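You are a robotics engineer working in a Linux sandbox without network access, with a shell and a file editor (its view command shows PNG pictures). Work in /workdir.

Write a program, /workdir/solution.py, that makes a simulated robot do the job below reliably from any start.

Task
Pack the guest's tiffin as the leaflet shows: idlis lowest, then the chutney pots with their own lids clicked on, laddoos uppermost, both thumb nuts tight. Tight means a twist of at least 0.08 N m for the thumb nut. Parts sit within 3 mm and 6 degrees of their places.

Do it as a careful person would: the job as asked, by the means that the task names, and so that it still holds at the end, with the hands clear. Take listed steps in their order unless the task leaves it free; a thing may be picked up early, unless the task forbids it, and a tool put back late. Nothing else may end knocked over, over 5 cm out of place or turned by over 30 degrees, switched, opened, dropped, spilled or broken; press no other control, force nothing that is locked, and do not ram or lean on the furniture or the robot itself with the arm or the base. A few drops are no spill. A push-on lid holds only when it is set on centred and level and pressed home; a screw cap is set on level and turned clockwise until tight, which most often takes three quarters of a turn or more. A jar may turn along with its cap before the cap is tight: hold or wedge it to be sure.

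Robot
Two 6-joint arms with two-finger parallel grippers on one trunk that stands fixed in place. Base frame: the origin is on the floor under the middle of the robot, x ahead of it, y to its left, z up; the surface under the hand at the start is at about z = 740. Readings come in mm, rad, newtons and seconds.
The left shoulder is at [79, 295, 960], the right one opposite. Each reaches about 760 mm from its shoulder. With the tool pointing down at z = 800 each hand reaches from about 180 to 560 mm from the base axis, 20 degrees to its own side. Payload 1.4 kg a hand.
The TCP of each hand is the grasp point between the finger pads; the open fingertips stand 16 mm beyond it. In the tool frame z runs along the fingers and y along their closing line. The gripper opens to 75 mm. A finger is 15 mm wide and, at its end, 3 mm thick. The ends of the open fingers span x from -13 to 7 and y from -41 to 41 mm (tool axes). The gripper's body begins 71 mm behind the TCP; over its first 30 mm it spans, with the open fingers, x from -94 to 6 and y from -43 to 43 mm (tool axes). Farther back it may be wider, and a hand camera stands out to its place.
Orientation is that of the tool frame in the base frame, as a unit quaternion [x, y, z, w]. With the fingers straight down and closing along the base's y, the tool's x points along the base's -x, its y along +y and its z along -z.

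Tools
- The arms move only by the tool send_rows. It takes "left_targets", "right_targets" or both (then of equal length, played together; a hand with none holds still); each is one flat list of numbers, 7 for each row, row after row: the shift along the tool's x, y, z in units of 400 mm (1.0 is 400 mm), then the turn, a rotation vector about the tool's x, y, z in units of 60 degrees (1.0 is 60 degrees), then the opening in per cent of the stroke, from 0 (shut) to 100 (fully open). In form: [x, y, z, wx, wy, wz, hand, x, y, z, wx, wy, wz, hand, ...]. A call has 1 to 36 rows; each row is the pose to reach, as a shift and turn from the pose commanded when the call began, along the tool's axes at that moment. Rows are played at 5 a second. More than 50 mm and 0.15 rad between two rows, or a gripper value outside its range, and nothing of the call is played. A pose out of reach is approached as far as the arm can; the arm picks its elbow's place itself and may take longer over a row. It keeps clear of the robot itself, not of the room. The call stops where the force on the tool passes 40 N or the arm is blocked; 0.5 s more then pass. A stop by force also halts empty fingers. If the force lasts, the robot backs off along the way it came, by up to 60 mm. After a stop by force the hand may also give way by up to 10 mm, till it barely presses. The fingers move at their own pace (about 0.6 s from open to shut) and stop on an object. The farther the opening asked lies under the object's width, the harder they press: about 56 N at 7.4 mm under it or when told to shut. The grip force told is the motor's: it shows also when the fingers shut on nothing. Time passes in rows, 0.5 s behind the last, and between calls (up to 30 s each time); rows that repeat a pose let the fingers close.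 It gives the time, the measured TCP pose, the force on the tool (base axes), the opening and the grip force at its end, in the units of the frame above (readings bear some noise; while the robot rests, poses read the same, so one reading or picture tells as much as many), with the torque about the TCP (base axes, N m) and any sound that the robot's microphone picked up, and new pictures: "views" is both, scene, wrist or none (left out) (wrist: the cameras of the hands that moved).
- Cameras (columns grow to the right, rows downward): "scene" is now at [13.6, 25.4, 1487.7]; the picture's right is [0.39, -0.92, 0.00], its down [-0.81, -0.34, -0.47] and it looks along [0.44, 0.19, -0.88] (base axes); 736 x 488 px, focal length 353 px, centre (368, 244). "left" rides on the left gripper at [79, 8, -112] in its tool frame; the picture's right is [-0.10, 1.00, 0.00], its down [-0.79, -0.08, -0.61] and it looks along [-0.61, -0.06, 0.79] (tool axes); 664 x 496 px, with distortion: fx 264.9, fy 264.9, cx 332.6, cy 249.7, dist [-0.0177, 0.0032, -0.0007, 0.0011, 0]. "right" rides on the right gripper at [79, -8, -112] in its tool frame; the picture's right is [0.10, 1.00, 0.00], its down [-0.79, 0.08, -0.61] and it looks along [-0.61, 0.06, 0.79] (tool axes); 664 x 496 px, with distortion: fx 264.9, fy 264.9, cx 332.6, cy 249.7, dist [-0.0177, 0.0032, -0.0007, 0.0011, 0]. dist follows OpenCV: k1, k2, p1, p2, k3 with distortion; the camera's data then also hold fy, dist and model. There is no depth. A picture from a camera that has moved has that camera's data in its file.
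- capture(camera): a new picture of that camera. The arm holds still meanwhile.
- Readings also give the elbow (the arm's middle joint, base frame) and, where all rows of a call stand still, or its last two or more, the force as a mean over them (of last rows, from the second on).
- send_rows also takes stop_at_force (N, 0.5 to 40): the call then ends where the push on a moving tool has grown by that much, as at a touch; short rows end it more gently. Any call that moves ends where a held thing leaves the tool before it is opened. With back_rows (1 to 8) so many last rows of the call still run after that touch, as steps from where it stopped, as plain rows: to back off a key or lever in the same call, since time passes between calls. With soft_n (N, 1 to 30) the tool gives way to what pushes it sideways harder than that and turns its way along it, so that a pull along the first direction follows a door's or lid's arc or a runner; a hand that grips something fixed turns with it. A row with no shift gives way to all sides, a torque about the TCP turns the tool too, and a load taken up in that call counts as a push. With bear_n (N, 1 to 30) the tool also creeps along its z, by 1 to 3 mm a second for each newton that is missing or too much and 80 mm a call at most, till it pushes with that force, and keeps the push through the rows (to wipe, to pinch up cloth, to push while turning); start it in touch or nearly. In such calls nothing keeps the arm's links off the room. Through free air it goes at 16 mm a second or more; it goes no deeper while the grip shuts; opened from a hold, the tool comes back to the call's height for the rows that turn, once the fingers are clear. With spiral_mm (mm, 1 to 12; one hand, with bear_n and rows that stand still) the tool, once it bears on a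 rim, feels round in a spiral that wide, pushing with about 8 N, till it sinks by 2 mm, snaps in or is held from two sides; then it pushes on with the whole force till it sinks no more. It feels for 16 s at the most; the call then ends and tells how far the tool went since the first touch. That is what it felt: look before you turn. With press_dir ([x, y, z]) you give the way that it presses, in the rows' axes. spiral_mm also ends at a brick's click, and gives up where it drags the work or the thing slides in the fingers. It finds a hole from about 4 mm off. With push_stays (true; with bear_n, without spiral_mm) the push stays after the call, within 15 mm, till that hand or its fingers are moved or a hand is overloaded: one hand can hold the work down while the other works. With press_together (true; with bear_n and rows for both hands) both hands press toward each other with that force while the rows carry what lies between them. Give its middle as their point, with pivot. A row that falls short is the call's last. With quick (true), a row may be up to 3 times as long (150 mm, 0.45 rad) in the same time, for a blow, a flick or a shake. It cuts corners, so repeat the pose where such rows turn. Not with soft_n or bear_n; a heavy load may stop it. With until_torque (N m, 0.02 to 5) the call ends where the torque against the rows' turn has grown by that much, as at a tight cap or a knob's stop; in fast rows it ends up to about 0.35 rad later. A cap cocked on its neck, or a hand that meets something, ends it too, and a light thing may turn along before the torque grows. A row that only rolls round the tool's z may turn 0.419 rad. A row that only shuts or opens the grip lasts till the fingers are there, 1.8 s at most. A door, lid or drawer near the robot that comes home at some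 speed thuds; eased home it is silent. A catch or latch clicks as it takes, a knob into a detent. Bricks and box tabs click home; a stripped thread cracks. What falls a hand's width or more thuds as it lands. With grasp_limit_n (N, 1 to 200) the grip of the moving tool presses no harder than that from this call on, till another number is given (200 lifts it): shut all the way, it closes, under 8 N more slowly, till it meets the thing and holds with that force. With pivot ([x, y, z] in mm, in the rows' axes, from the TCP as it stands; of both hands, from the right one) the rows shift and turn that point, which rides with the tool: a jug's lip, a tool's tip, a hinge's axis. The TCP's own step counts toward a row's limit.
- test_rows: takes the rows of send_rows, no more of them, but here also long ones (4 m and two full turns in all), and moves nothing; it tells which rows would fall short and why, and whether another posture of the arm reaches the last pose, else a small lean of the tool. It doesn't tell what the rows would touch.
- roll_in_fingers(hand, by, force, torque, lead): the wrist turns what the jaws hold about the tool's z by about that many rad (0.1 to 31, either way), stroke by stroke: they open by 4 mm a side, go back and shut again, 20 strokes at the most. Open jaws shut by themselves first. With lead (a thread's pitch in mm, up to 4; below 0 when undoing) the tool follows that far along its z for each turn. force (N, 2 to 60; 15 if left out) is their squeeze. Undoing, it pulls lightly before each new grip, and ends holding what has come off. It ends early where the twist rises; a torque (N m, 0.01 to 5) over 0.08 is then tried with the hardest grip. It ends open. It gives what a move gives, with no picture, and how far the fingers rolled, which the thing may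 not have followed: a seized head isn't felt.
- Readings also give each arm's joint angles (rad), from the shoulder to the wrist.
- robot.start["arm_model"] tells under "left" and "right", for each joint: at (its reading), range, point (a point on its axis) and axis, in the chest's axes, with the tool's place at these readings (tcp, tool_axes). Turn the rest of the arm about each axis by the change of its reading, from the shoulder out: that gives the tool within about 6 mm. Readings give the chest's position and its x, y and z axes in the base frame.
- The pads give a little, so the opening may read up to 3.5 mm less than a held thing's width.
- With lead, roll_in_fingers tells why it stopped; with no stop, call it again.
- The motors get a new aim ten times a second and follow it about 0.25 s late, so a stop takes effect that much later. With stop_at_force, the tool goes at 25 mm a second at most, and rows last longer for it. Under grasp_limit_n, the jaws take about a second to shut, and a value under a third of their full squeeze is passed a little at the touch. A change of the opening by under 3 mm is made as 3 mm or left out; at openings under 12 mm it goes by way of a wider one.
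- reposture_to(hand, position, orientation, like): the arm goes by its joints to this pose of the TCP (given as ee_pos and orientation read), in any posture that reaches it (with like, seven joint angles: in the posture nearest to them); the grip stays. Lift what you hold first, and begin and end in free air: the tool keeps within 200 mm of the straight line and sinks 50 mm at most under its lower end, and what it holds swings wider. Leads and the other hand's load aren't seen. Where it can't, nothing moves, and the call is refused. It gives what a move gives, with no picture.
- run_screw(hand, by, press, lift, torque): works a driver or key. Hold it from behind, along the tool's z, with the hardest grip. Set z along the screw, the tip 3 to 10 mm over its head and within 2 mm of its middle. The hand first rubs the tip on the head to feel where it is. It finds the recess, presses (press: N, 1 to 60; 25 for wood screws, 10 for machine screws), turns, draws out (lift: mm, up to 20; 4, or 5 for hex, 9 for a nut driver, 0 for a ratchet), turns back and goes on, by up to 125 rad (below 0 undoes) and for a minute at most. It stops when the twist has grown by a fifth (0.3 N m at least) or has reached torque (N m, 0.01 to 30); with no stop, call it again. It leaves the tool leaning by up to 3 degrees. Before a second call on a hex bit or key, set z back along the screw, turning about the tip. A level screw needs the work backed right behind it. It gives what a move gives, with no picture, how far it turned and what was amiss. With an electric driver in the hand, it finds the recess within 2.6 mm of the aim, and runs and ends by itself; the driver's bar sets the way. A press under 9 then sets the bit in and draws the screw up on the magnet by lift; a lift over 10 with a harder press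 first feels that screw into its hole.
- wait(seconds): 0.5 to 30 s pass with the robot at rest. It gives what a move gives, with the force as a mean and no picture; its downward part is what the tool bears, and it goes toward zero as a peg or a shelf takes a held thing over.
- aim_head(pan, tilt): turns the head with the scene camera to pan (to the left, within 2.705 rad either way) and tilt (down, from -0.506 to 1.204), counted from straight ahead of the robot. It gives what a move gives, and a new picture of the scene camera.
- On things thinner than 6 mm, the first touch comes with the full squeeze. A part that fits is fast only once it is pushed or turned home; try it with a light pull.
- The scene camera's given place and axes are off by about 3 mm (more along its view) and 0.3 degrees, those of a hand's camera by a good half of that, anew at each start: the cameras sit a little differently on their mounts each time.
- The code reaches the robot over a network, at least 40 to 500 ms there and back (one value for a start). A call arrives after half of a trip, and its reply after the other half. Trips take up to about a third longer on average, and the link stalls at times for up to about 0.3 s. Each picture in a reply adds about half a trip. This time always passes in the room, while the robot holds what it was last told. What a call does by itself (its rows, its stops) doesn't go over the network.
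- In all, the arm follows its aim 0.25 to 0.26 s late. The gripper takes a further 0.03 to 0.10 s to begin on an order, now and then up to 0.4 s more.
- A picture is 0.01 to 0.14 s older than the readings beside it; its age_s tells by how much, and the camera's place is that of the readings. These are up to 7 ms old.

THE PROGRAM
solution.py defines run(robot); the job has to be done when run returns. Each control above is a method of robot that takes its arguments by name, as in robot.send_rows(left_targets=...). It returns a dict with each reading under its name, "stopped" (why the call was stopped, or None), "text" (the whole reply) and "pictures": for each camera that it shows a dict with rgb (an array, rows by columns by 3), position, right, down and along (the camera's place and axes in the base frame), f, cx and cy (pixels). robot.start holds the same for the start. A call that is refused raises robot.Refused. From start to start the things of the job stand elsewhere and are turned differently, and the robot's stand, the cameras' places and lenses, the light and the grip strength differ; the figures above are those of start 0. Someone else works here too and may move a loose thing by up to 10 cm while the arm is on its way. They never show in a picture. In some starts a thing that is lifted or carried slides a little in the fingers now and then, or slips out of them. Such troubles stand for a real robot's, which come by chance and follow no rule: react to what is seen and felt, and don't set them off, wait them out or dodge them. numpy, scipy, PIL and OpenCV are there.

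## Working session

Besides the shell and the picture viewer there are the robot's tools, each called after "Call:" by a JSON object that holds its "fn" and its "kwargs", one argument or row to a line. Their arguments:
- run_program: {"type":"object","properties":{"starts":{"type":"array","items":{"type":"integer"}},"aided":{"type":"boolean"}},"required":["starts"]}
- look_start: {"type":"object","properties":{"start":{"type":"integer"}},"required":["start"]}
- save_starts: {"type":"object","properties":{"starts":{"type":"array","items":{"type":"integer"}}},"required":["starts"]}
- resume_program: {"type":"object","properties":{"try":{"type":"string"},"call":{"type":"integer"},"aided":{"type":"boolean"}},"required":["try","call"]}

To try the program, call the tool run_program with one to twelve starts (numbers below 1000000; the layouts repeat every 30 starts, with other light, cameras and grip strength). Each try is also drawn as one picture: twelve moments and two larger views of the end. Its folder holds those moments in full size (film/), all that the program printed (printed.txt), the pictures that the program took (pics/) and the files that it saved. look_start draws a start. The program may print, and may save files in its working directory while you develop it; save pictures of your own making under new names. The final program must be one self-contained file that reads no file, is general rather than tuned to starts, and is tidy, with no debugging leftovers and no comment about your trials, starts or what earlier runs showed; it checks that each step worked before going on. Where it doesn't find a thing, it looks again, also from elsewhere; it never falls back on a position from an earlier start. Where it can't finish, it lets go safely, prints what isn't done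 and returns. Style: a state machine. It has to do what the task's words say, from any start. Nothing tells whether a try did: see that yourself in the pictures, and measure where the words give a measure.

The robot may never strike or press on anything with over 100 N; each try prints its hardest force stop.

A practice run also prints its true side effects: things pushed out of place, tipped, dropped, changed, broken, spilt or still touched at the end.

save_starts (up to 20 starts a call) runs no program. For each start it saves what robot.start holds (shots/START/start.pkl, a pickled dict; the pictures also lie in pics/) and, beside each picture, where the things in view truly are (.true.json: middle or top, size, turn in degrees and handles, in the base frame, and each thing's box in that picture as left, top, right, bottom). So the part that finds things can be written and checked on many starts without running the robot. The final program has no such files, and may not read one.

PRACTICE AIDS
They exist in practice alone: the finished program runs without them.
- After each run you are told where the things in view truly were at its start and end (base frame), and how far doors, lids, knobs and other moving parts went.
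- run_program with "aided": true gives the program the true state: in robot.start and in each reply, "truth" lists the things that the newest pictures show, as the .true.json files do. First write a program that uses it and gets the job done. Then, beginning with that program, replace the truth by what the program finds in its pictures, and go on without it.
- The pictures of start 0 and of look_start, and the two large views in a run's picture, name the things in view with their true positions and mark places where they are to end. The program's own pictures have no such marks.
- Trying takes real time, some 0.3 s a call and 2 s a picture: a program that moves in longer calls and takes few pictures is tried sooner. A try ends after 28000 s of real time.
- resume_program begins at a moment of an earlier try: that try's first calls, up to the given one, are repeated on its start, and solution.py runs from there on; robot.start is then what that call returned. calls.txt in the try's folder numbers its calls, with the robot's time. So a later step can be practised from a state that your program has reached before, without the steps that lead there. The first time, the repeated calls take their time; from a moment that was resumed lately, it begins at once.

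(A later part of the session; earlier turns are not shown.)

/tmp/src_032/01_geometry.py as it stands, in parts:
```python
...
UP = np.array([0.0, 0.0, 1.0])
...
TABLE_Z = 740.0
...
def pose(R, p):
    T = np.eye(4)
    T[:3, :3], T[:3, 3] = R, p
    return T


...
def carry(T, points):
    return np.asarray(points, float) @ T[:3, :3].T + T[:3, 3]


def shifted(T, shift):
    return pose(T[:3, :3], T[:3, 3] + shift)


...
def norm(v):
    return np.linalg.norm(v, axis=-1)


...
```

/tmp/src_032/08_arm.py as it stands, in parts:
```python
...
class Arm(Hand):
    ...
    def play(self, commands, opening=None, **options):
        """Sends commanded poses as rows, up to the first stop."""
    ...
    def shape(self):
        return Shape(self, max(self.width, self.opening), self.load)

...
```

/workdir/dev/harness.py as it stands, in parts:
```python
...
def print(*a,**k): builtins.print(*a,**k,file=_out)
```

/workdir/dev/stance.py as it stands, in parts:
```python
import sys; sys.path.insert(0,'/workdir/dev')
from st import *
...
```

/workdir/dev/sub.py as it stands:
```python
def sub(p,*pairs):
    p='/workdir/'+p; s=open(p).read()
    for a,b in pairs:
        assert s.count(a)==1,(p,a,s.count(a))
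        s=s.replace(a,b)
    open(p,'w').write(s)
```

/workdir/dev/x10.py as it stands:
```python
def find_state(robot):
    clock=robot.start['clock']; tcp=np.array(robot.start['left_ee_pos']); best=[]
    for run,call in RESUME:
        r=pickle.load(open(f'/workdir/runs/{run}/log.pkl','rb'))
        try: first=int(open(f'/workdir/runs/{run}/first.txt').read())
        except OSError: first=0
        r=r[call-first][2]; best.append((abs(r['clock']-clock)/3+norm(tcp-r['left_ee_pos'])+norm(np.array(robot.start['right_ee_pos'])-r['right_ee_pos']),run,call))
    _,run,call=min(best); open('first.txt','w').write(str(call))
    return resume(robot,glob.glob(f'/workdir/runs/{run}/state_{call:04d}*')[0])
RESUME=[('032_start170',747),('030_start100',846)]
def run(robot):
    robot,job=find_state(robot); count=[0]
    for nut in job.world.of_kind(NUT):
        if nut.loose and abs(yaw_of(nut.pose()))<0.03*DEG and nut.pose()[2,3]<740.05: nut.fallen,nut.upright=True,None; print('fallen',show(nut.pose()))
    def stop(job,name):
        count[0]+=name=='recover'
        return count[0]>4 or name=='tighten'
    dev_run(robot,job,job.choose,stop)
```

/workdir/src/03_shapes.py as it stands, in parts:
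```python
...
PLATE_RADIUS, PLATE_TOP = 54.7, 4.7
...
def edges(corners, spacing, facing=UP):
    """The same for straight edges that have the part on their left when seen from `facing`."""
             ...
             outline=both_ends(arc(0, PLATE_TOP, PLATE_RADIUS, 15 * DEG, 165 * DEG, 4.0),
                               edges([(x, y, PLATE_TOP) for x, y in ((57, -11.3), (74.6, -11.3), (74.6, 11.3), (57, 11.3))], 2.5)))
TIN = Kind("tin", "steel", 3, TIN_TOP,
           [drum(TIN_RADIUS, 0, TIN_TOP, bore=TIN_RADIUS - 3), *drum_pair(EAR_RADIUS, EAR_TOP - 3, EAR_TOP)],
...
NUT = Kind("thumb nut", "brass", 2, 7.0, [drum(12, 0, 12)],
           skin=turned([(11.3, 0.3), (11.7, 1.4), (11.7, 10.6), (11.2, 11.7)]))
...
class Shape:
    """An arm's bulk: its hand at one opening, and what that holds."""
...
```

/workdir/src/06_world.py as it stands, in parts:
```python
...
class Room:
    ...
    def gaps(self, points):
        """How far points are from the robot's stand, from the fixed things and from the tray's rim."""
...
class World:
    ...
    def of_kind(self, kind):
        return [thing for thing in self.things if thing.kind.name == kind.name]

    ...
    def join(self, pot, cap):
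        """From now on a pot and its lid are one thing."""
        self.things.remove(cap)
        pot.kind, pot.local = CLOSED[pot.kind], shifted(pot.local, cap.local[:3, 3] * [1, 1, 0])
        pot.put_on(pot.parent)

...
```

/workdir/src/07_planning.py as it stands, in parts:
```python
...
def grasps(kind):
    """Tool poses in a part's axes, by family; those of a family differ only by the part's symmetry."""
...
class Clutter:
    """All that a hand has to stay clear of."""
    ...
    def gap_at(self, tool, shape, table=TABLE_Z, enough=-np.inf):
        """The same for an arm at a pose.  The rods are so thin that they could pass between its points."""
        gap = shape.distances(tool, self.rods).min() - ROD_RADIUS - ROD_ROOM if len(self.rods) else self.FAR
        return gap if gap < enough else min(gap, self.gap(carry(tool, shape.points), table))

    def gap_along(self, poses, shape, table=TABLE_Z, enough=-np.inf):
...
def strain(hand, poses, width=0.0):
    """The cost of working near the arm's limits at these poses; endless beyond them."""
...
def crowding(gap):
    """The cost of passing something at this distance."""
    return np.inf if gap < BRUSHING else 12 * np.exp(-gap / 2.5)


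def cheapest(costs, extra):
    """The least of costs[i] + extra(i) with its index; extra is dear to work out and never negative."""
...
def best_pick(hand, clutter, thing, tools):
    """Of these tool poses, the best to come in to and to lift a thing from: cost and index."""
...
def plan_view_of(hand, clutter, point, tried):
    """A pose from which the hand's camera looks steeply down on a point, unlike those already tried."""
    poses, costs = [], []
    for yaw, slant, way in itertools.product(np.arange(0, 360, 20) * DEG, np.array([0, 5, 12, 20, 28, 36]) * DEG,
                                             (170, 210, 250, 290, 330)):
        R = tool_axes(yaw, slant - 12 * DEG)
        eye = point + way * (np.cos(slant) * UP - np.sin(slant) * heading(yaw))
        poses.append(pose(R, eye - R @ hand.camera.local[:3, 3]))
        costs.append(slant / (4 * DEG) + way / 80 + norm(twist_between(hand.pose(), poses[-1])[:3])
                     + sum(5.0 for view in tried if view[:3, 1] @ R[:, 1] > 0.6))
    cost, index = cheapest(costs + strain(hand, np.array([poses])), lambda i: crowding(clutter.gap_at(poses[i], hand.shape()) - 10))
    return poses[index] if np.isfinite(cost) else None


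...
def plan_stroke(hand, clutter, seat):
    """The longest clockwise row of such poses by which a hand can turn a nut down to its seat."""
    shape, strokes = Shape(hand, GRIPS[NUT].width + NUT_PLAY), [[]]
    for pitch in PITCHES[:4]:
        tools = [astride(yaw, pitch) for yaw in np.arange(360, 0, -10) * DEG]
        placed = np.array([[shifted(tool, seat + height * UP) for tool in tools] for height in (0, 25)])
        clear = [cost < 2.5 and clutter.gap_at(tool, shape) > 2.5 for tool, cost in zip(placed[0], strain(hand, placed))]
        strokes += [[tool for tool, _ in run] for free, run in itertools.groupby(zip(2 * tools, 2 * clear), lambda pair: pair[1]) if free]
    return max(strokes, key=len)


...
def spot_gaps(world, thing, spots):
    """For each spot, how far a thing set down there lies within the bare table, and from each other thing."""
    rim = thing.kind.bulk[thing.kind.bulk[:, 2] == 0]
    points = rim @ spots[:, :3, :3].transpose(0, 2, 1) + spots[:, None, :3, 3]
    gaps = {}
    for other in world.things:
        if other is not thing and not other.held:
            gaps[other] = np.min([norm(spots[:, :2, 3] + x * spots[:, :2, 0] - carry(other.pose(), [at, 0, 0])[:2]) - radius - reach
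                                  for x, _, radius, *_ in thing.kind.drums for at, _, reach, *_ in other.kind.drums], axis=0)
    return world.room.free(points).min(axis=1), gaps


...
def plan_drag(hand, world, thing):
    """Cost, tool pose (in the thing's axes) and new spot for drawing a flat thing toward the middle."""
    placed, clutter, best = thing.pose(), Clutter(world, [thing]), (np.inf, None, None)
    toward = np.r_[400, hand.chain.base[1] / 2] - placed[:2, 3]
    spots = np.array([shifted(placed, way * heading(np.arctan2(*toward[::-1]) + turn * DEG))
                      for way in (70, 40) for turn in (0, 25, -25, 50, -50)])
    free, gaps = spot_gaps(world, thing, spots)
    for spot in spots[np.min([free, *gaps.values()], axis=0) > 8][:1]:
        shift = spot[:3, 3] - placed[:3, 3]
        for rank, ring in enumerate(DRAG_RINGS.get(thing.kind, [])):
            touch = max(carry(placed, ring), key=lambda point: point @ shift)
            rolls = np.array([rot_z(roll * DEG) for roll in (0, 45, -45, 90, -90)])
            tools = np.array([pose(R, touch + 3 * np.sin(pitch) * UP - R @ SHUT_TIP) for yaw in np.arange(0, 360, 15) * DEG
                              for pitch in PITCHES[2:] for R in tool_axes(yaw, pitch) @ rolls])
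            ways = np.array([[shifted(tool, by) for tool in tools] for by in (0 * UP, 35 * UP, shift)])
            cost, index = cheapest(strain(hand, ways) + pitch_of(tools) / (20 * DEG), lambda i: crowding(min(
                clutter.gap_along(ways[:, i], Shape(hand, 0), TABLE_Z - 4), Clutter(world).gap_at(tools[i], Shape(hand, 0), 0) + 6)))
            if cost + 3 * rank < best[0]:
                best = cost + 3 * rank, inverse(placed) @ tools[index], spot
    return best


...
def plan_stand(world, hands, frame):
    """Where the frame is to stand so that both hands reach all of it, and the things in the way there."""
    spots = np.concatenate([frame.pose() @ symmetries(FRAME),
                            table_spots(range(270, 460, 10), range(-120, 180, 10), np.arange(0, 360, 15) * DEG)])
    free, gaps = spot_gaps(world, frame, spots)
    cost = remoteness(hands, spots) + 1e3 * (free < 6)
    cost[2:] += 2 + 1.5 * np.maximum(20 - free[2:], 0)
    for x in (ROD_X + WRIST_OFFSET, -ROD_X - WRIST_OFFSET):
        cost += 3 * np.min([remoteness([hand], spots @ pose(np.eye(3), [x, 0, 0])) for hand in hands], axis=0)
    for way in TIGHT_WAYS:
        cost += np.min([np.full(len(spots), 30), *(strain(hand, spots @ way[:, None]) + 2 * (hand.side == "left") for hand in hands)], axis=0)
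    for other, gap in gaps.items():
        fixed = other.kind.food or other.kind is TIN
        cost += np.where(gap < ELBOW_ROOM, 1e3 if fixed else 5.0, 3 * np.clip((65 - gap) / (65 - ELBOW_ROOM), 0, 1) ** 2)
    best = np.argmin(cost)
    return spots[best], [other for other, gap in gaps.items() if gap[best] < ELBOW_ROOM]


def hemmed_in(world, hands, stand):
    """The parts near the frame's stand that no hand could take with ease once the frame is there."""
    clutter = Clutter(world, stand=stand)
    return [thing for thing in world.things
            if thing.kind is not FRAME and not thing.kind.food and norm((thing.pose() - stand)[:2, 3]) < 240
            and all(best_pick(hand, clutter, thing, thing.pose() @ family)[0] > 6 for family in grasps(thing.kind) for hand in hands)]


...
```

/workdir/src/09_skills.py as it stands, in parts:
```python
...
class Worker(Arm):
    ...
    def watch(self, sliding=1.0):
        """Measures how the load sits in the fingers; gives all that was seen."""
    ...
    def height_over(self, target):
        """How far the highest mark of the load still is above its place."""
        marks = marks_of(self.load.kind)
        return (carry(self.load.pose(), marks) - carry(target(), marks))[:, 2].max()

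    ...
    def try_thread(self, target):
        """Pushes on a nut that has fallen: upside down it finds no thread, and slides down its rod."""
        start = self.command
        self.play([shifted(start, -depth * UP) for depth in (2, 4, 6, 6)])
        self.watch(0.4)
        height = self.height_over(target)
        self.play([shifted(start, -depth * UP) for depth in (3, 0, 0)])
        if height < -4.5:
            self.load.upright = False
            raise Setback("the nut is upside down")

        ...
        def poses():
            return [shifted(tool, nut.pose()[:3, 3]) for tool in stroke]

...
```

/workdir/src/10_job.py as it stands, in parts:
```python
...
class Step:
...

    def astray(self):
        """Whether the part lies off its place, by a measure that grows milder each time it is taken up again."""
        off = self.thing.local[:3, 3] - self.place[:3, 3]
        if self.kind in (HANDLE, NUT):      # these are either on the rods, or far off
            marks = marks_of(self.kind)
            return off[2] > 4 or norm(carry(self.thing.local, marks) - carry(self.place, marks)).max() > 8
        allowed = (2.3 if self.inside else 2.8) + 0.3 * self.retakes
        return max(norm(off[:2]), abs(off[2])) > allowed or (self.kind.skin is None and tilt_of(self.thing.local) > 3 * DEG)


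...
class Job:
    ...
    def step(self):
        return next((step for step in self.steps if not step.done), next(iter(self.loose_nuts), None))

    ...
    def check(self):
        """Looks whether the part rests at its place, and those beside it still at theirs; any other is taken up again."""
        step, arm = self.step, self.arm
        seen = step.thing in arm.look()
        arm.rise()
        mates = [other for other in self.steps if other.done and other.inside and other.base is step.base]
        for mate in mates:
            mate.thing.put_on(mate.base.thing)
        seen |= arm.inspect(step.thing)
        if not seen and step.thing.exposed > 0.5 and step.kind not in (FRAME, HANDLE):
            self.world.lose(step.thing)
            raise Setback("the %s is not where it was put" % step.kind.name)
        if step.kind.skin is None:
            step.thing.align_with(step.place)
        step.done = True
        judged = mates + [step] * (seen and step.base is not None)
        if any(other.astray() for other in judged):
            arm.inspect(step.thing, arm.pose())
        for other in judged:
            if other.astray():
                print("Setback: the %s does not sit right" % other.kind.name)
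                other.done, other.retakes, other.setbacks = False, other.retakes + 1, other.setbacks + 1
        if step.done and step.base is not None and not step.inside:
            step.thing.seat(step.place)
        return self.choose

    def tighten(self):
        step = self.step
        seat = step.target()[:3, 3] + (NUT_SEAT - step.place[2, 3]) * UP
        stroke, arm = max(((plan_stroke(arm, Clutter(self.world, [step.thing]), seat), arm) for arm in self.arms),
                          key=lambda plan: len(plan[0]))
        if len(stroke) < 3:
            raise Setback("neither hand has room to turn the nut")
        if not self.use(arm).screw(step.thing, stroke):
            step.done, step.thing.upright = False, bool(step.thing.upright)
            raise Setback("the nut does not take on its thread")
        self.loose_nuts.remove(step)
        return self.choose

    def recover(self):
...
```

```bash
cd /workdir; cut -c1-210 runs/033_start170/out.txt
```

```text
fallen [377.3 132.1 740. ] yaw 0.0 tilt 0.0
#747 == choose step 17 thumb nut
#747 == examine step 17 thumb nut
  #749 look 5
#749 == choose step 17 thumb nut
#749 == turn_over step 17 thumb nut
    #750 fingers 37.0 -> 37.1  F 0.0
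  #752 look 2 thumb nut (rim) 0.90/1.00 [375.7 136.5 740.1] yaw -101.7 tilt 0.0 | truth [376. 134. 752.] yaw -11 tilt 90 z [736.0, 768.0]
  #754 look 2 thumb nut (rim) 0.85/1.00 [375.8 136.3 740.1] yaw -101.7 tilt 0.0 | truth [376. 134. 752.] yaw -11 tilt 90 z [736.0, 768.0]
    settle 3.4 -> 1.4 (1)
    settle 0.9 -> 0.9 (0)
    #757 fingers 0.0 -> 22.7  F 25.5
  #760 look 2 thumb nut (rim) 0.79/0.50 [373.1 134.7 751.8] yaw -101.8 tilt 0.6 | truth [373. 134. 764.] yaw -12 tilt 90 z [749.0, 779.0] inhand [ 0.1  0.4  0.  -0.6 -0.2  1.5]
  #763 look 1 thumb nut (rim) 0.96/0.56 [371.2 295.9 786.4] yaw 102.2 tilt 77.9 | truth [368. 305. 791.] yaw 178 tilt 13 z [782.0, 800.0] inhand [ 0.3  0.3  0.   1.4 -0.1  2. ]
    settle 1.8 -> 0.5 (1)
    #767 fingers 35.0 -> 35.6  F 0.0
#768 == choose step 17 thumb nut
#768 == examine step 17 thumb nut
  #770 look 1
#770 == choose step 17 thumb nut
   plan left thumb nut [368.3 308.4 740. ] yaw 105.3 tilt 0.0 pitch 0 to [356.2  31.6 900.9] yaw 75.6 tilt 0.1 0.8s
#770 == fetch step 17 thumb nut
    #771 fingers 37.0 -> 35.6  F 0.2
  #773 look 2 thumb nut 0.98/1.00 [368.7 309.2 740. ] yaw 105.3 tilt 0.0 | truth [369. 306. 746.] yaw 178 tilt 0 z [740.0, 752.0]
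  #775 look 2 thumb nut 0.92/1.00 [368.7 309.3 740. ] yaw 105.3 tilt 0.0 | truth [369. 306. 746.] yaw 178 tilt 0 z [740.0, 752.0]
    settle 1.1 -> 1.1 (0)
    settle 0.9 -> 0.9 (0)
    #777 fingers 0.0 -> 22.7  F 24.8
  #780 look 2 thumb nut 1.00/0.46 [366.3 309.2 752.9] yaw 105.4 tilt 0.5 | truth [366. 306. 758.] yaw 178 tilt 0 z [752.0, 764.0] inhand [-0.  -0.  -0.  -0.3  0.  -0.1]
#780 == put_in step 17 thumb nut
  #782 look 5 thumb nut 1.00/0.46 [357.1  32.3 945.2] yaw -174.2 tilt 0.1 | truth [356.  30. 951.] yaw -102 tilt 0 z [945.0, 958.0] inhand [ 0.  -0.1 -0.  -0.1 -0.1  0. ]
  #784 look 5 thumb nut 1.00/0.46 [355.9  31.7 910.9] yaw -174.3 tilt 0.2 | truth [355.  29. 918.] yaw -102 tilt 0 z [912.0, 924.0] inhand [ 0.   0.  -0.  -0.4  0.   0.4]
    settle 0.9 -> 0.4 (3)
  #788 look 5 thumb nut 1.00/0.48 [356.5  31.3 908.2] yaw -174.3 tilt 0.2 | truth [355.  28. 915.] yaw -102 tilt 0 z [909.0, 921.0] inhand [ 0.   0.  -0.  -0.2 -0.1  0.3]
    settle 0.7 -> 1.1 (3)
  #792 look 5 thumb nut 0.95/0.46 [355.7  32.4 907.4] yaw -174.6 tilt 0.1 | truth [354.  29. 915.] yaw -102 tilt 0 z [909.0, 921.0] inhand [ 0.  -0.  -0.  -0.1 -0.   0.2]
    settle 1.2 -> 0.8 (3)
  #797 look 5 thumb nut 0.95/0.44 [356.   32.  903.6] yaw -174.2 tilt 0.3 | truth [355.  29. 911.] yaw -101 tilt 0 z [905.0, 918.0] inhand [ 0.1  0.1  0.  -0.1  0.1  0.2]
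  #799 look 4 thumb nut 1.00/0.46 [356.   31.3 903.5] yaw -174.2 tilt 0.3 | truth [355.  28. 912.] yaw -101 tilt 1 z [905.0, 918.0] inhand [ 0.  -0.2 -0.  -0.2  0.   0.2]
    probe (1.6, 0, 0)
  #801 look 5 thumb nut 1.00/0.46 [356.4  30.9 913.4] yaw -174.2 tilt 0.1 | truth [355.  28. 921.] yaw -101 tilt 1 z [915.0, 928.0] inhand [ 0.   0.  -0.   0.2 -0.  -0. ]
    settle 3.1 -> 0.5 (2)
  #804 look 5 thumb nut 1.00/0.46 [357.   33.1 909.7] yaw -174.7 tilt 0.1 | truth [355.  29. 918.] yaw -102 tilt 0 z [912.0, 924.0] inhand [ 0.   0.1 -0.   0.  -0.  -0. ]
  #806 look 4 thumb nut 1.00/0.46 [357.4  33.4 898.4] yaw -174.5 tilt 0.2 | truth [356.  30. 907.] yaw -102 tilt 0 z [901.0, 913.0] inhand [ 0.  -0.3 -0.  -0.3 -0.   0.2]
  #808 look 4 thumb nut 0.95/0.46 [357.7  33.7 897.9] yaw -174.5 tilt 0.5 | truth [356.  30. 907.] yaw -102 tilt 0 z [901.0, 913.0] inhand [ 0.  -0.2 -0.  -0.3  0.   0.3]
    settle 1.0 -> 0.6 (1)
    #812 fingers 32.0 -> 32.8  F 0.0
#813 == check step 17 thumb nut
  #814 look 5 thumb nut 0.88/1.00 [357.5  33.9 897.7] yaw 75.6 tilt 0.6 | truth [356.  30. 907.] yaw -102 tilt 0 z [901.0, 913.0]
  #817 look 5 thumb nut 1.00/1.00 [356.7  32.5 900.2] yaw 75.6 tilt 0.6 | truth [356.  30. 907.] yaw -102 tilt 0 z [901.0, 913.0]
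   RESULT thumb nut [ 64.9  -0.3 160.6] yaw -0.1 tilt 0.6 off [ 0.8 -0.3 -0.7]
   RESULT thumb nut [ 64.9  -0.3 160.6] yaw -0.1 tilt 0.6 off [ 0.8 -0.3 -0.7]
#817 == choose step 18 thumb nut
   plan left thumb nut [513.3  39.7 740.3] yaw -0.0 tilt 0.1 pitch 16 to [324.6 -92.5 900.9] yaw 75.7 tilt 0.1 1.1s
#817 == fetch step 18 thumb nut
    #818 fingers 37.0 -> 36.7  F 0.1
  #820 look 1 thumb nut 1.00/1.00 [513.3  39.7 740.3] yaw -0.0 tilt 0.1
  #822 look 1 thumb nut 1.00/1.00 [513.3  39.7 740.3] yaw -0.0 tilt 0.1
    settle 1.3 -> 1.3 (0)
    settle 0.6 -> 0.6 (0)
    #824 fingers 0.0 -> 22.7  F 25.3
  #827 look 1 thumb nut 1.00/0.52 [510.   40.9 749.2] yaw -0.1 tilt 0.9 inhand [-0.  -0.3  0.  -0.2 -0.1 -0.2]
#827 == put_in step 18 thumb nut
  #829 look 5 thumb nut 1.00/0.52 [326.4 -90.9 942.3] yaw -24.1 tilt 0.5 inhand [-0.2 -0.   0.   0.1  0.1 -0.1]
  #831 look 3 thumb nut 1.00/0.52 [324.1 -92.5 904.2] yaw -24.2 tilt 0.8 inhand [-0.   0.   0.   0.  -0.  -0.1]
    settle 2.6 -> 0.9 (3)
  #835 look 3 thumb nut 1.00/0.52 [324.3 -93.6 909.9] yaw -23.9 tilt 0.2 inhand [ 0.1 -0.1  0.   0.  -0.  -0. ]
    settle 1.1 -> 1.3 (3)
  #839 look 3 thumb nut 1.00/0.52 [324.3 -92.3 911.5] yaw -24.2 tilt 0.3 inhand [-0.1 -0.1  0.   0.   0.  -0. ]
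    settle 1.2 -> 0.9 (3)
  #844 look 3 thumb nut 1.00/0.52 [324.9 -92.  901.2] yaw -23.9 tilt 0.3 inhand [-0.  -0.3  0.  -0.1 -0.   0.1]
    settle 0.5 -> 0.5 (0)
    #846 fingers 32.0 -> 31.7  F 0.0
#847 == check step 18 thumb nut
  #848 look 3 thumb nut 1.00/1.00 [324.3 -92.3 900.9] yaw 76.0 tilt 0.4
  #851 look 4 thumb nut 1.00/1.00 [324.4 -92.2 901. ] yaw 76.0 tilt 0.4
   RESULT thumb nut [-63.9   0.4 161.4] yaw -0.1 tilt 0.3 off [0.2 0.4 0.1]
   RESULT thumb nut [-63.9   0.4 161.4] yaw -0.1 tilt 0.3 off [0.2 0.4 0.1]
#851 == choose step 17 thumb nut
END clock 1638.0 cpu 17 real 2117
```

```bash
cd /workdir/dev; cat > /tmp/p2.py <<'E'
import sys; sys.path.insert(0,'/workdir/dev')
from sub import sub
sub('src/09_skills.py',
("""        start = self.command
        self.play([shifted(start, -depth * UP) for depth in (2, 4, 6, 6)])
        self.watch(0.4)
        height = self.height_over(target)
""","""        start, before = self.command, self.height_over(target)
        self.play([shifted(start, -depth * UP) for depth in (2, 4, 6, 7, 7)])
        self.watch(0.4)
        after = self.height_over(target)
"""),
("        if height < -4.5:","        if after < min(before - 3, -4.5):"))
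sub('dev/x10.py',("""        count[0]+=name=='recover'
""","""        count[0]+=name=='recover'
        if name=='choose' and len(count)==1:
            for nut in job.world.of_kind(NUT):
                if nut.upright is None and not nut.awry: nut.upright=False; count.append(1); print('FORCED')
"""),("name=='tighten'","job.steps[-2].done"))
E
python3 /tmp/p2.py; cd ..; sh dev/mk.sh dev/x10.py
```

```text
(no output)
```

Call:
{"fn": "resume_program", "kwargs": {
  "try": "032_start170",
  "call": 747,
  "aided": true
}}

```text
start 170: the program ran to its end; ended at 1822 s after 191 calls; force stops 0; side effects: none; picture: runs/034_start170/film.png
truly, at the start (base frame, mm): tiffin frame middle [474.0, 154.0, 823.0], turned -90.0 degrees; tiffin tin middle [305.0, 310.0, 763.0], turned -95.0 degrees; tiffin tin middle [439.0, 479.0, 763.0], turned 5.0 degrees; tiffin tin middle [561.0, 335.0, 763.0], turned -5.0 degrees; tiffin lid middle [769.0, 407.0, 752.0], turned 177.0 degrees; tiffin handle middle [324.0, 107.0, 761.0], turned -176.0 degrees; small idli middle [567.0, -104.0, 754.0], turned -96.0 degrees; small idli middle [559.0, -184.0, 754.0], turned -96.0 degrees; small idli middle [551.0, -263.0, 754.0], turned -96.0 degrees; laddoo middle [494.0, -78.0, 759.0], turned -96.0 degrees; laddoo middle [487.0, -143.0, 759.0], turned -96.0 degrees; laddoo middle [480.0, -208.0, 759.0], turned -96.0 degrees; laddoo middle [473.0, -272.0, 759.0], turned -96.0 degrees; green chutney pot middle [301.0, -80.0, 754.0], turned -17.0 degrees; red chutney pot middle [318.0, -275.0, 754.0], turned -153.0 degrees; thumb nut middle [377.0, 194.0, 746.0], turned -95.0 degrees
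truly, at the end (base frame, mm): tiffin frame middle [340.0, -32.0, 823.0], turned -105.0 degrees; tiffin tin middle [340.0, -33.0, 848.0], turned -105.0 degrees; tiffin tin middle [338.0, -32.0, 768.0], turned -105.0 degrees; tiffin tin middle [339.0, -32.0, 808.0], turned -105.0 degrees; tiffin lid middle [339.0, -34.0, 877.0], turned 75.0 degrees; tiffin handle middle [339.0, -32.0, 912.0], turned -104.0 degrees; thumb nut middle [356.0, 30.0, 907.0], turned -80.0 degrees; thumb nut middle [512.0, 37.0, 746.0], turned 143.0 degrees; snack platter middle [522.0, -180.0, 744.0], turned -96.0 degrees; tiffin leaflet middle [802.0, 75.0, 873.0], turned -89.0 degrees
```

```bash
cd /workdir; cut -c1-210 runs/034_start170/out.txt | sed -n '16,$p' | grep -v "settle [01]"
```

```text
    #768 fingers 35.0 -> 34.6  F 0.6
#769 == choose step 17 thumb nut
#769 == examine step 17 thumb nut
  #771 look 1
FORCED
#771 == choose step 17 thumb nut
#771 == turn_over step 17 thumb nut
    #772 fingers 37.0 -> 37.4  F 0.1
  #774 look 1 thumb nut 1.00/1.00 [368.  310.6 740.1] yaw 105.4 tilt 0.0 | truth [368. 308. 746.] yaw 174 tilt 0 z [740.0, 752.0]
  #776 look 1 thumb nut 1.00/1.00 [367.9 310.5 740.1] yaw 105.5 tilt 0.0 | truth [368. 308. 746.] yaw 174 tilt 0 z [740.0, 752.0]
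    settle 2.3 -> 0.7 (1)
    #779 fingers 0.0 -> 22.7  F 25.2
  #782 look 0 thumb nut UNSEEN [365.1 310.2 753.9] yaw 105.6 tilt 0.8 | truth [365. 307. 759.] yaw 175 tilt 1 z [753.0, 766.0] inhand [0. 0. 0. 0. 0. 0.]
  #785 look 1 thumb nut 1.00/0.58 [371.8 295.8 792.6] yaw -142.8 tilt 75.9 | truth [370. 299. 794.] yaw -1 tilt 77 z [776.0, 812.0] inhand [-0.1 -1.   0.  -0.1  0.1  0.2]
    #788 fingers 35.0 -> 34.6  F 0.1
#789 == choose step 17 thumb nut
#789 == examine step 17 thumb nut
  #791 look 1
#791 == choose step 17 thumb nut
#791 == turn_over step 17 thumb nut
    #792 fingers 37.0 -> 37.4  F 0.1
  #795 look 1 thumb nut (rim) 1.00/1.00 [370.2 305.8 740. ] yaw 104.4 tilt 0.0 | truth [371. 302. 752.] yaw 14 tilt 90 z [735.0, 769.0]
  #797 look 1 thumb nut (rim) 1.00/1.00 [370.2 305.6 740.1] yaw 104.2 tilt 0.0 | truth [371. 302. 752.] yaw 14 tilt 90 z [735.0, 769.0]
    settle 2.6 -> 0.9 (1)
    #801 fingers 0.0 -> 22.7  F 24.6
  #804 look 1 thumb nut (rim) 1.00/0.48 [369.7 306.  754. ] yaw 104.2 tilt 0.5 | truth [369. 303. 765.] yaw 14 tilt 90 z [748.0, 782.0] inhand [-0.   0.5 -0.   0.   0.1 -0.2]
  #806 look 1 thumb nut (rim) 1.00/0.48 [370.2 298.9 787.9] yaw -133.5 tilt 74.2 | truth [362. 288. 791.] yaw 179 tilt 166 z [781.0, 801.0] inhand [ 0.   0.3  0.   0.7 -0.   0.3]
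    #809 fingers 35.0 -> 34.6  F 0.0
#810 == choose step 17 thumb nut
#810 == examine step 17 thumb nut
  #812 look 1
#812 == choose step 17 thumb nut
   plan left thumb nut [360.8 290.1 740. ] yaw -134.7 tilt 0.0 pitch 0 to [356.2  31.6 900.9] yaw 75.6 tilt 0.1 1.3s
#812 == fetch step 17 thumb nut
    #813 fingers 37.0 -> 37.8  F 0.2
  #815 look 1 thumb nut 0.98/1.00 [361.7 289.9 740. ] yaw -134.7 tilt 0.0 | truth [362. 287. 746.] yaw 180 tilt 180 z [740.0, 752.0]
  #817 look 1 thumb nut 0.96/1.00 [361.7 289.8 740. ] yaw -134.7 tilt 0.0 | truth [362. 287. 746.] yaw 180 tilt 180 z [740.0, 752.0]
    #819 fingers 0.0 -> 23.0  F 25.6
  #822 look 1 thumb nut 1.00/0.48 [359.5 290.3 752.7] yaw -134.7 tilt 0.5 | truth [359. 288. 759.] yaw 180 tilt 179 z [753.0, 765.0] inhand [ 0.  -0.   0.   0.3  0.   0.4]
#822 == put_in step 17 thumb nut
  #824 look 5 thumb nut 1.00/0.48 [357.5  32.3 947.9] yaw -4.3 tilt 0.1 | truth [357.  29. 954.] yaw -50 tilt 180 z [948.0, 961.0] inhand [ 0.   0.   0.   0.1 -0.1 -0.1]
  #826 look 5 thumb nut 1.00/0.48 [356.2  32.  909.6] yaw -4.4 tilt 0.2 | truth [355.  29. 917.] yaw -50 tilt 180 z [911.0, 923.0] inhand [ 0.   0.2  0.  -0.3  0.   0.3]
  #828 look 4 thumb nut 0.91/0.48 [356.9  32.5 897.7] yaw -4.3 tilt 0.3 | truth [355.  29. 905.] yaw -50 tilt 180 z [899.0, 912.0] inhand [-0.   0.2 -0.  -0.5 -0.1  0.5]
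  #830 look 4 thumb nut 1.00/0.50 [357.2  33.1 892.1] yaw -4.4 tilt 0.6 | truth [356.  29. 901.] yaw -50 tilt 180 z [894.0, 907.0] inhand [ 0.   0.3 -0.  -0.7 -0.   0.7]
Setback: the nut is upside down
#831 == recover step 17 thumb nut
  #833 look 5 thumb nut 1.00/0.48 [356.2  32.1 932.2] yaw -4.4 tilt 0.5 | truth [355.  29. 940.] yaw -50 tilt 180 z [934.0, 946.0] inhand [ 0.1 -0.2  0.   1.   0.  -0.6]
#833 == set_aside step 17 thumb nut
  #836 look 2 thumb nut 1.00/0.48 [355.4 209.8 773.9] yaw 170.1 tilt 0.3 | truth [355. 208. 781.] yaw 134 tilt 180 z [775.0, 787.0] inhand [-0.  -0.3  0.   0.8 -0.   0. ]
  #838 look 2 thumb nut 1.00/0.48 [356.1 209.4 753.2] yaw 170.2 tilt 0.6 | truth [356. 208. 760.] yaw 134 tilt 180 z [754.0, 766.0] inhand [-0.  -0.3  0.   0.1  0.1 -0.1]
    #841 fingers 35.0 -> 35.3  F 0.2
  #843 look 2 thumb nut 0.96/1.00 [354.7 210.9 740. ] yaw 170.1 tilt 0.0 | truth [355. 209. 746.] yaw 134 tilt 180 z [740.0, 752.0]
#843 == choose step 17 thumb nut
#843 == turn_over step 17 thumb nut
    #844 fingers 37.0 -> 35.3  F 0.1
  #846 look 1 thumb nut 1.00/1.00 [354.7 210.9 740. ] yaw 170.1 tilt 0.0 | truth [355. 209. 746.] yaw 134 tilt 180 z [740.0, 752.0]
  #848 look 2 thumb nut 1.00/0.94 [355.  211.  740.2] yaw 170.1 tilt 0.0 | truth [355. 209. 746.] yaw 134 tilt 180 z [740.0, 752.0]
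    settle 3.6 -> 1.2 (1)
    settle 2.1 -> 1.3 (2)
    #853 fingers 0.0 -> 23.0  F 25.2
  #856 look 1 thumb nut UNSEEN [352.7 211.5 755. ] yaw 169.9 tilt 0.6 | truth [352. 209. 760.] yaw 134 tilt 179 z [754.0, 766.0] inhand [0. 0. 0. 0. 0. 0.]
  #859 look 1 thumb nut 1.00/0.56 [371.5 297.5 793.6] yaw -1.8 tilt 75.6 | truth [370. 300. 795.] yaw -60 tilt 103 z [781.0, 809.0] inhand [ 0.4 -0.9  0.   0.1 -0.1  0.1]
    #863 fingers 35.0 -> 34.9  F 0.1
#864 == choose step 17 thumb nut
#864 == examine step 17 thumb nut
  #866 look 1
#866 == choose step 17 thumb nut
#866 == turn_over step 17 thumb nut
    #867 fingers 37.0 -> 37.8  F 0.1
  #870 look 1 thumb nut (rim) 0.96/1.00 [367.2 304.8 740. ] yaw 105.0 tilt 0.0 | truth [368. 302. 752.] yaw -165 tilt 90 z [739.0, 765.0]
  #872 look 1 thumb nut (rim) 1.00/1.00 [367.2 304.8 740.1] yaw 105.0 tilt 0.0 | truth [368. 302. 752.] yaw -165 tilt 90 z [739.0, 765.0]
    settle 3.1 -> 1.5 (1)
    #875 fingers 0.0 -> 23.0  F 24.5
  #878 look 1 thumb nut (rim) 1.00/0.52 [367.2 305.1 754.1] yaw 105.1 tilt 0.0 | truth [368. 302. 765.] yaw -163 tilt 90 z [752.0, 778.0] inhand [ 0.1  0.1 -0.   0.5 -0.1 -0.1]
  #880 look 1 thumb nut (rim) 1.00/0.52 [370.8 297.8 787.1] yaw -134.1 tilt 74.8 | truth [362. 287. 790.] yaw -131 tilt 16 z [781.0, 799.0] inhand [ 0.1 -0.1  0.   0.2 -0.1 -0.5]
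    #886 fingers 35.0 -> 34.9  F 0.1
#887 == choose step 17 thumb nut
#887 == examine step 17 thumb nut
  #889 look 1
#889 == choose step 17 thumb nut
   plan left thumb nut [362.2 289.8 740. ] yaw -135.4 tilt 0.0 pitch 0 to [356.   31.6 900.9] yaw 75.5 tilt 0.1 1.4s
#889 == fetch step 17 thumb nut
    #890 fingers 37.0 -> 37.8  F 0.1
  #892 look 2 thumb nut 0.90/1.00 [363.4 290.  740.1] yaw -135.5 tilt 0.0 | truth [363. 287. 746.] yaw -132 tilt 0 z [740.0, 752.0]
  #894 look 2 thumb nut 0.98/1.00 [363.3 290.1 740.1] yaw -135.5 tilt 0.0 | truth [363. 287. 746.] yaw -132 tilt 0 z [740.0, 752.0]
    #897 fingers 0.0 -> 23.0  F 24.3
  #900 look 2 thumb nut 1.00/0.46 [361.5 290.7 753.5] yaw -135.5 tilt 0.5 | truth [361. 288. 759.] yaw -131 tilt 0 z [753.0, 765.0] inhand [-0.   0.   0.  -0.3 -0.   0.1]
#900 == put_in step 17 thumb nut
  #902 look 5 thumb nut 0.95/0.46 [356.6  32.2 944.3] yaw -84.5 tilt 0.0 | truth [356.  30. 951.] yaw -80 tilt 0 z [945.0, 957.0] inhand [ 0.   0.1  0.  -0.  -0.  -0. ]
  #904 look 5 thumb nut 0.95/0.46 [356.   32.4 910.7] yaw -84.5 tilt 0.0 | truth [355.  30. 918.] yaw -80 tilt 0 z [912.0, 924.0] inhand [ 0.1  0.   0.  -0.3  0.   0.3]
  #907 look 5 thumb nut 1.00/0.48 [356.1  31.6 908.3] yaw -84.1 tilt 0.2 | truth [355.  29. 916.] yaw -80 tilt 0 z [910.0, 922.0] inhand [ 0.  -0.1  0.  -0.3  0.   0.3]
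  #909 look 5 thumb nut 1.00/0.48 [357.1  31.5 903.4] yaw -84.2 tilt 0.3 | truth [355.  28. 911.] yaw -80 tilt 0 z [905.0, 917.0] inhand [ 0.1 -0.   0.  -0.4 -0.   0.4]
  #911 look 4 thumb nut 1.00/0.48 [356.9  31.2 903.3] yaw -84.2 tilt 0.2 | truth [356.  28. 911.] yaw -80 tilt 0 z [905.0, 918.0] inhand [ 0.1 -0.1  0.  -0.2  0.   0.3]
    probe (1.6, 0, 0)
  #913 look 5 thumb nut 1.00/0.48 [356.6  31.3 913.4] yaw -84.3 tilt 0.1 | truth [355.  28. 922.] yaw -80 tilt 0 z [915.0, 928.0] inhand [ 0.1  0.1  0.   0.2 -0.  -0. ]
    settle 2.8 -> 1.6 (3)
  #917 look 5 thumb nut 1.00/0.48 [355.5  33.8 909. ] yaw -84.6 tilt 0.4 | truth [354.  30. 917.] yaw -80 tilt 1 z [911.0, 923.0] inhand [ 0.  -0.1  0.  -0.   0.   0. ]
  #921 look 5 thumb nut 1.00/0.48 [358.9  33.1 908.3] yaw -84.6 tilt 0.4 | truth [358.  30. 917.] yaw -80 tilt 0 z [910.0, 923.0] inhand [ 0.1  0.   0.   0.  -0.  -0. ]
  #926 look 4 thumb nut 0.96/0.48 [357.4  33.3 899.6] yaw -84.3 tilt 0.1 | truth [356.  30. 908.] yaw -80 tilt 1 z [902.0, 914.0] inhand [ 0.   0.1  0.  -0.3 -0.   0.1]
  #928 look 4 thumb nut 0.96/0.48 [357.6  33.4 898. ] yaw -84.2 tilt 0.1 | truth [356.  30. 907.] yaw -80 tilt 0 z [901.0, 913.0] inhand [ 0.   0.   0.  -0.1  0.   0.2]
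    #933 fingers 32.0 -> 32.0  F 0.0
#934 == check step 17 thumb nut
  #935 look 5 thumb nut 0.90/1.00 [357.6  33.7 897.8] yaw 75.6 tilt 0.4 | truth [356.  30. 907.] yaw -80 tilt 0 z [901.0, 913.0]
  #938 look 5 thumb nut 1.00/1.00 [356.8  32.2 900.4] yaw 75.6 tilt 0.5 | truth [356.  30. 907.] yaw -80 tilt 0 z [901.0, 913.0]
   RESULT thumb nut [ 64.8  -0.4 160.8] yaw -0.1 tilt 0.5 off [ 0.7 -0.4 -0.5]
   RESULT thumb nut [ 64.8  -0.4 160.8] yaw -0.1 tilt 0.5 off [ 0.7 -0.4 -0.5]
END clock 1821.9 cpu 25 real 661
```

```bash
cd /workdir/dev; cat > /tmp/p3.py <<'E'
import sys; sys.path.insert(0,'/workdir/dev')
from sub import sub
sub('src/10_job.py',
("""    def astray(self):
        \"\"\"Whether the part lies off its place, by a measure that grows milder each time it is taken up again.\"\"\"
        off = self.thing.local[:3, 3] - self.place[:3, 3]
""","""    def offset(self):
        return (self.thing.local - self.place)[:3, 3]

    def astray(self):
        \"\"\"Whether the part lies off its place, by a measure that grows milder each time it is taken up again.\"\"\"
        off = self.offset()
"""),
("""        if step.done and step.base is not None and not step.inside:
""","""        if judged:
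            print("In place:", ", ".join("%s (%.1f mm off)" % (other.thing.kind.name, norm(other.offset()))
                                         for other in judged if other.done))
        if step.done and step.base is not None and not step.inside:
"""),
("""        self.loose_nuts.remove(step)
""","""        self.loose_nuts.remove(step)
        print("Tight: thumb nut, after %.1f turns" % step.thing.turns)
"""))
E
python3 /tmp/p3.py; cd ..; python3 dev/flakes.py; cat dev/flakes.py | head -30; cat dev/smoke.py; grep -n "#" src/*.py | grep -i -e "start [0-9]" -e trial -e "run " -e earlier -e "try " -e todo -e debug; awk 'length>130 {print FILENAME": "FNR": "length}' src/*.py
```

```text
undefined []
unused ['_']
long lines 7 total 2706
import ast,sys,builtins,glob,re,collections
src=''.join(open(f).read() for f in sorted(glob.glob('/workdir/src/*.py')))
t=ast.parse(src); defs=set(dir(builtins)); uses=collections.Counter(); attrs=collections.Counter(); adefs=set()
for n in ast.walk(t):
    if isinstance(n,ast.Name):
        (defs.add(n.id) if not isinstance(n.ctx,ast.Load) else uses.update([n.id]))
    elif isinstance(n,(ast.FunctionDef,ast.ClassDef)): defs.add(n.name); adefs.add(n.name)
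    elif isinstance(n,ast.arg): defs.add(n.arg)
    elif isinstance(n,ast.alias): defs.add((n.asname or n.name).split('.')[0])
    elif isinstance(n,ast.ExceptHandler) and n.name: defs.add(n.name)
    elif isinstance(n,ast.Attribute):
        (attrs.update([n.attr]) if isinstance(n.ctx,ast.Load) else adefs.add(n.attr))
print('undefined',[u for u in uses if u not in defs])
print('unused',[d for d in (defs|adefs)-set(dir(builtins)) if not uses[d] and not attrs[d]])
print('long lines',sum(len(l)>130 for l in src.split('\n')),'total',src.count('\n'))
# whole state machine on an ideal robot without pictures: catches crashes and planning dead ends
import sys,traceback,os
from dry30 import *
class Fake:
    class Refused(Exception): pass
    def __init__(s,job): s.job=job; s.clock=0; s.T={a.side:a.chain.tool for a in job.arms}; s.w={a.side:75. for a in job.arms}; s.n=0
    def send_rows(s,**k):
        side='left' if 'left_targets' in k else 'right'; arm=[a for a in s.job.arms if a.side==side][0]
        rows=np.array(k[side+'_targets']).reshape(-1,7); assert len(rows)<=36; o=s.T[side]; last=o; stopped=None; s.n+=1
        for r in rows:
            T=o@pose(rot(r[3:6]*60*DEG),r[:3]*400); t=twist_between(last,T); assert norm(t[3:])<50 and norm(t[:3])<0.15,(t,); last=T
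            if np.isnan(arm.chain.solve(T)).any(): print('OUT OF REACH',T[:3,3]); break
            s.T[side]=T
        s.clock+=0.2*len(rows)+0.5+0.4
        if 'until_torque' in k and s.job.step.thing.turns>6.1: s.T[side]=blend(o,last,0.1); stopped='the torque grew by the amount asked'
        w=rows[-1,6]*.75
        if w<1:
            th=arm.load or (s.job.move.thing if s.job.move else s.job.step.thing); w=GRIPS[th.kind].width if s.state!='drag' else 0
        s.w[side]=w; T=s.T[side]; q=np.zeros(7); q[Chain.MOVING]=arm.chain.solve(T)
        return {'stopped':stopped,'text':'heard: snap',side+'_orientation':Rotation.from_matrix(T[:3,:3]).as_quat(),side+'_ee_pos':T[:3,3],side+'_width':w,side+'_joint angles':q}
def look(self,least=0):
    self.play([self.command]); return {t:None for t in self.world.things}
Arm.look=look
_put=Thing.put_on
def put_on(self,base):
    _put(self,base)
    if base is not None and self.kind.skin is None: self.local=self.local.copy(); self.local[2,3]=job.step.place[2,3]
Thing.put_on=put_on
def complete(job):
    w=job.world
    for th in list(w.missing):
        th.local=pose(np.eye(3),[0,0,th.kind.floor]); th.local=plan_aside(w,job.arms[1:],th,pose(np.eye(3),[330,-40,740]))[0]; w.missing.remove(th); w.things.append(th); print('added',th.kind.name)
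for s in sys.argv[1:]:
    job=made(int(s)); complete(job); r=Fake(job); job.robot=r
    for a in job.arms: a.robot=r
    state=job.choose; o=[]; t0=time.time()
    while state:
        r.state=state.__name__; st=job.step
        def traced(state=state):
            try: return state()
            except Setback: raise
            except Exception: traceback.print_exc(); raise
        if r.state not in('choose','check','fetch'): print(r.state,st and st.kind.name,'%.0f'%r.clock,end='; ',flush=True)
        if r.state=='search': break
        state=job.attempt(traced)
    print('\nstart',s,'clock %.0f calls %d cpu %.0f'%(r.clock,r.n,time.time()-t0))
src/03_shapes.py: 107: 131
src/07_planning.py: 302: 132
src/07_planning.py: 319: 138
src/07_planning.py: 334: 132
src/07_planning.py: 361: 133
src/07_planning.py: 398: 142
src/07_planning.py: 411: 134
```

```bash
cd /workdir/dev; cat > /tmp/p4.py <<'E'
import sys; sys.path.insert(0,'/workdir/dev')
from sub import sub
sub('src/10_job.py',
("""        if judged:
            print("In place:", ", ".join("%s (%.1f mm off)" % (other.thing.kind.name, norm(other.offset()))
                                         for other in judged if other.done))
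""","""        if placed := ["%s (%.1f mm off)" % (other.thing.kind.name, norm(other.offset())) for other in judged if other.done]:
            print("In place:", ", ".join(placed))
"""))
sub('src/03_shapes.py',
("""                               edges([(x, y, PLATE_TOP) for x, y in ((57, -11.3), (74.6, -11.3), (74.6, 11.3), (57, 11.3))], 2.5)))""",
"""                               edges([(x, y, PLATE_TOP)
                                      for x, y in ((57, -11.3), (74.6, -11.3), (74.6, 11.3), (57, 11.3))], 2.5)))"""))
sub('src/07_planning.py',
("""    cost, index = cheapest(costs + strain(hand, np.array([poses])), lambda i: crowding(clutter.gap_at(poses[i], hand.shape()) - 10))""",
"""    cost, index = cheapest(costs + strain(hand, np.array([poses])),
                           lambda i: crowding(clutter.gap_at(poses[i], hand.shape()) - 10))"""),
("""        strokes += [[tool for tool, _ in run] for free, run in itertools.groupby(zip(2 * tools, 2 * clear), lambda pair: pair[1]) if free]""",
"""        rows = itertools.groupby(zip(2 * tools, 2 * clear), lambda pair: pair[1])
        strokes += [[tool for tool, _ in row] for free, row in rows if free]"""),
("""            gaps[other] = np.min([norm(spots[:, :2, 3] + x * spots[:, :2, 0] - carry(other.pose(), [at, 0, 0])[:2]) - radius - reach
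                                  for x, _, radius, *_ in thing.kind.drums for at, _, reach, *_ in other.kind.drums], axis=0)""",
"""            theirs = [(carry(other.pose(), [x, 0, 0])[:2], radius) for x, _, radius, *_ in other.kind.drums]
            gaps[other] = np.min([norm(spots[:, :2, 3] + x * spots[:, :2, 0] - at) - radius - reach
                                  for x, _, radius, *_ in thing.kind.drums for at, reach in theirs], axis=0)"""),
("""                clutter.gap_along(ways[:, i], Shape(hand, 0), TABLE_Z - 4), Clutter(world).gap_at(tools[i], Shape(hand, 0), 0) + 6)))""",
"""                clutter.gap_along(ways[:, i], Shape(hand, 0), TABLE_Z - 4),
                Clutter(world).gap_at(tools[i], Shape(hand, 0), 0) + 6)))"""),
("""        cost += np.min([np.full(len(spots), 30), *(strain(hand, spots @ way[:, None]) + 2 * (hand.side == "left") for hand in hands)], axis=0)""",
"""        strains = [strain(hand, spots @ way[:, None]) + 2 * (hand.side == "left") for hand in hands]
        cost += np.minimum(np.min(strains, axis=0), 30)"""),
("""            and all(best_pick(hand, clutter, thing, thing.pose() @ family)[0] > 6 for family in grasps(thing.kind) for hand in hands)]""",
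"""            and all(best_pick(hand, clutter, thing, thing.pose() @ family)[0] > 6
                    for family in grasps(thing.kind) for hand in hands)]"""))
E
python3 /tmp/p4.py; export OMP_NUM_THREADS=1; python3 flakes.py; (timeout 400 python3 smoke.py 2 > /tmp/s2.txt 2>&1 &  timeout 400 python3 smoke.py 26 > /tmp/s26.txt 2>&1; wait); cat /tmp/s2.txt /tmp/s26.txt | cut -c1-400
```

```text
undefined []
unused ['_']
long lines 0 total 2712
added red pot lid
set_aside frame 27; set_aside frame 72; put_in frame 113; put_in tin 160; In place: tin (0.6 mm off)
put_in idli 218; In place: idli (1.5 mm off)
put_in idli 275; In place: idli (1.5 mm off), idli (1.6 mm off)
put_in idli 338; In place: idli (1.5 mm off), idli (1.6 mm off), idli (2.0 mm off)
put_in tin 407; In place: tin (0.1 mm off)
put_in green pot 470; In place: green pot (0.4 mm off)
set_aside red pot 542; put_in red pot 580; In place: green pot (0.4 mm off), red pot (0.2 mm off)
put_in green pot lid 632; In place: red pot (0.2 mm off), closed green pot (0.5 mm off)
set_aside red pot lid 695; put_in red pot lid 743; In place: closed green pot (0.5 mm off), closed red pot (0.4 mm off)
put_in tin 798; In place: tin (1.4 mm off)
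put_in laddoo 859; In place: laddoo (1.2 mm off)
put_in laddoo 907; In place: laddoo (1.2 mm off), laddoo (0.9 mm off)
put_in laddoo 951; In place: laddoo (1.2 mm off), laddoo (0.9 mm off), laddoo (0.5 mm off)
put_in laddoo 1000; In place: laddoo (1.2 mm off), laddoo (0.9 mm off), laddoo (0.5 mm off), laddoo (0.5 mm off)
set_aside lid 1056; set_aside lid 1096; put_in lid 1130; In place: lid (0.0 mm off)
put_in handle 1183; In place: handle (0.2 mm off)
put_in thumb nut 1239; In place: thumb nut (5.2 mm off)
set_aside thumb nut 1294; put_in thumb nut 1335; In place: thumb nut (4.9 mm off)
tighten thumb nut 1363; Tight: thumb nut, after 6.6 turns
tighten thumb nut 1634; Tight: thumb nut, after 6.4 turns
tighten thumb nut 1917; Tight: thumb nut, after 6.5 turns
finish None 1963; 
start 2 clock 1968 calls 881 cpu 92
set_aside frame 22; set_aside frame 64; put_in frame 110; put_in tin 158; In place: tin (0.6 mm off)
put_in idli 229; In place: idli (1.7 mm off)
set_aside idli 288; put_in idli 325; In place: idli (1.7 mm off), idli (2.0 mm off)
put_in idli 392; In place: idli (1.7 mm off), idli (2.0 mm off), idli (1.7 mm off)
put_in tin 451; In place: tin (1.0 mm off)
put_in green pot 524; In place: green pot (0.2 mm off)
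put_in red pot 581; In place: green pot (0.2 mm off), red pot (0.2 mm off)
put_in green pot lid 632; In place: red pot (0.2 mm off), closed green pot (0.4 mm off)
put_in red pot lid 690; In place: closed green pot (0.4 mm off), closed red pot (0.6 mm off)
Setback: neither hand can take the tin
recover tin 725; search tin 733; 
start 26 clock 733 calls 352 cpu 46
```

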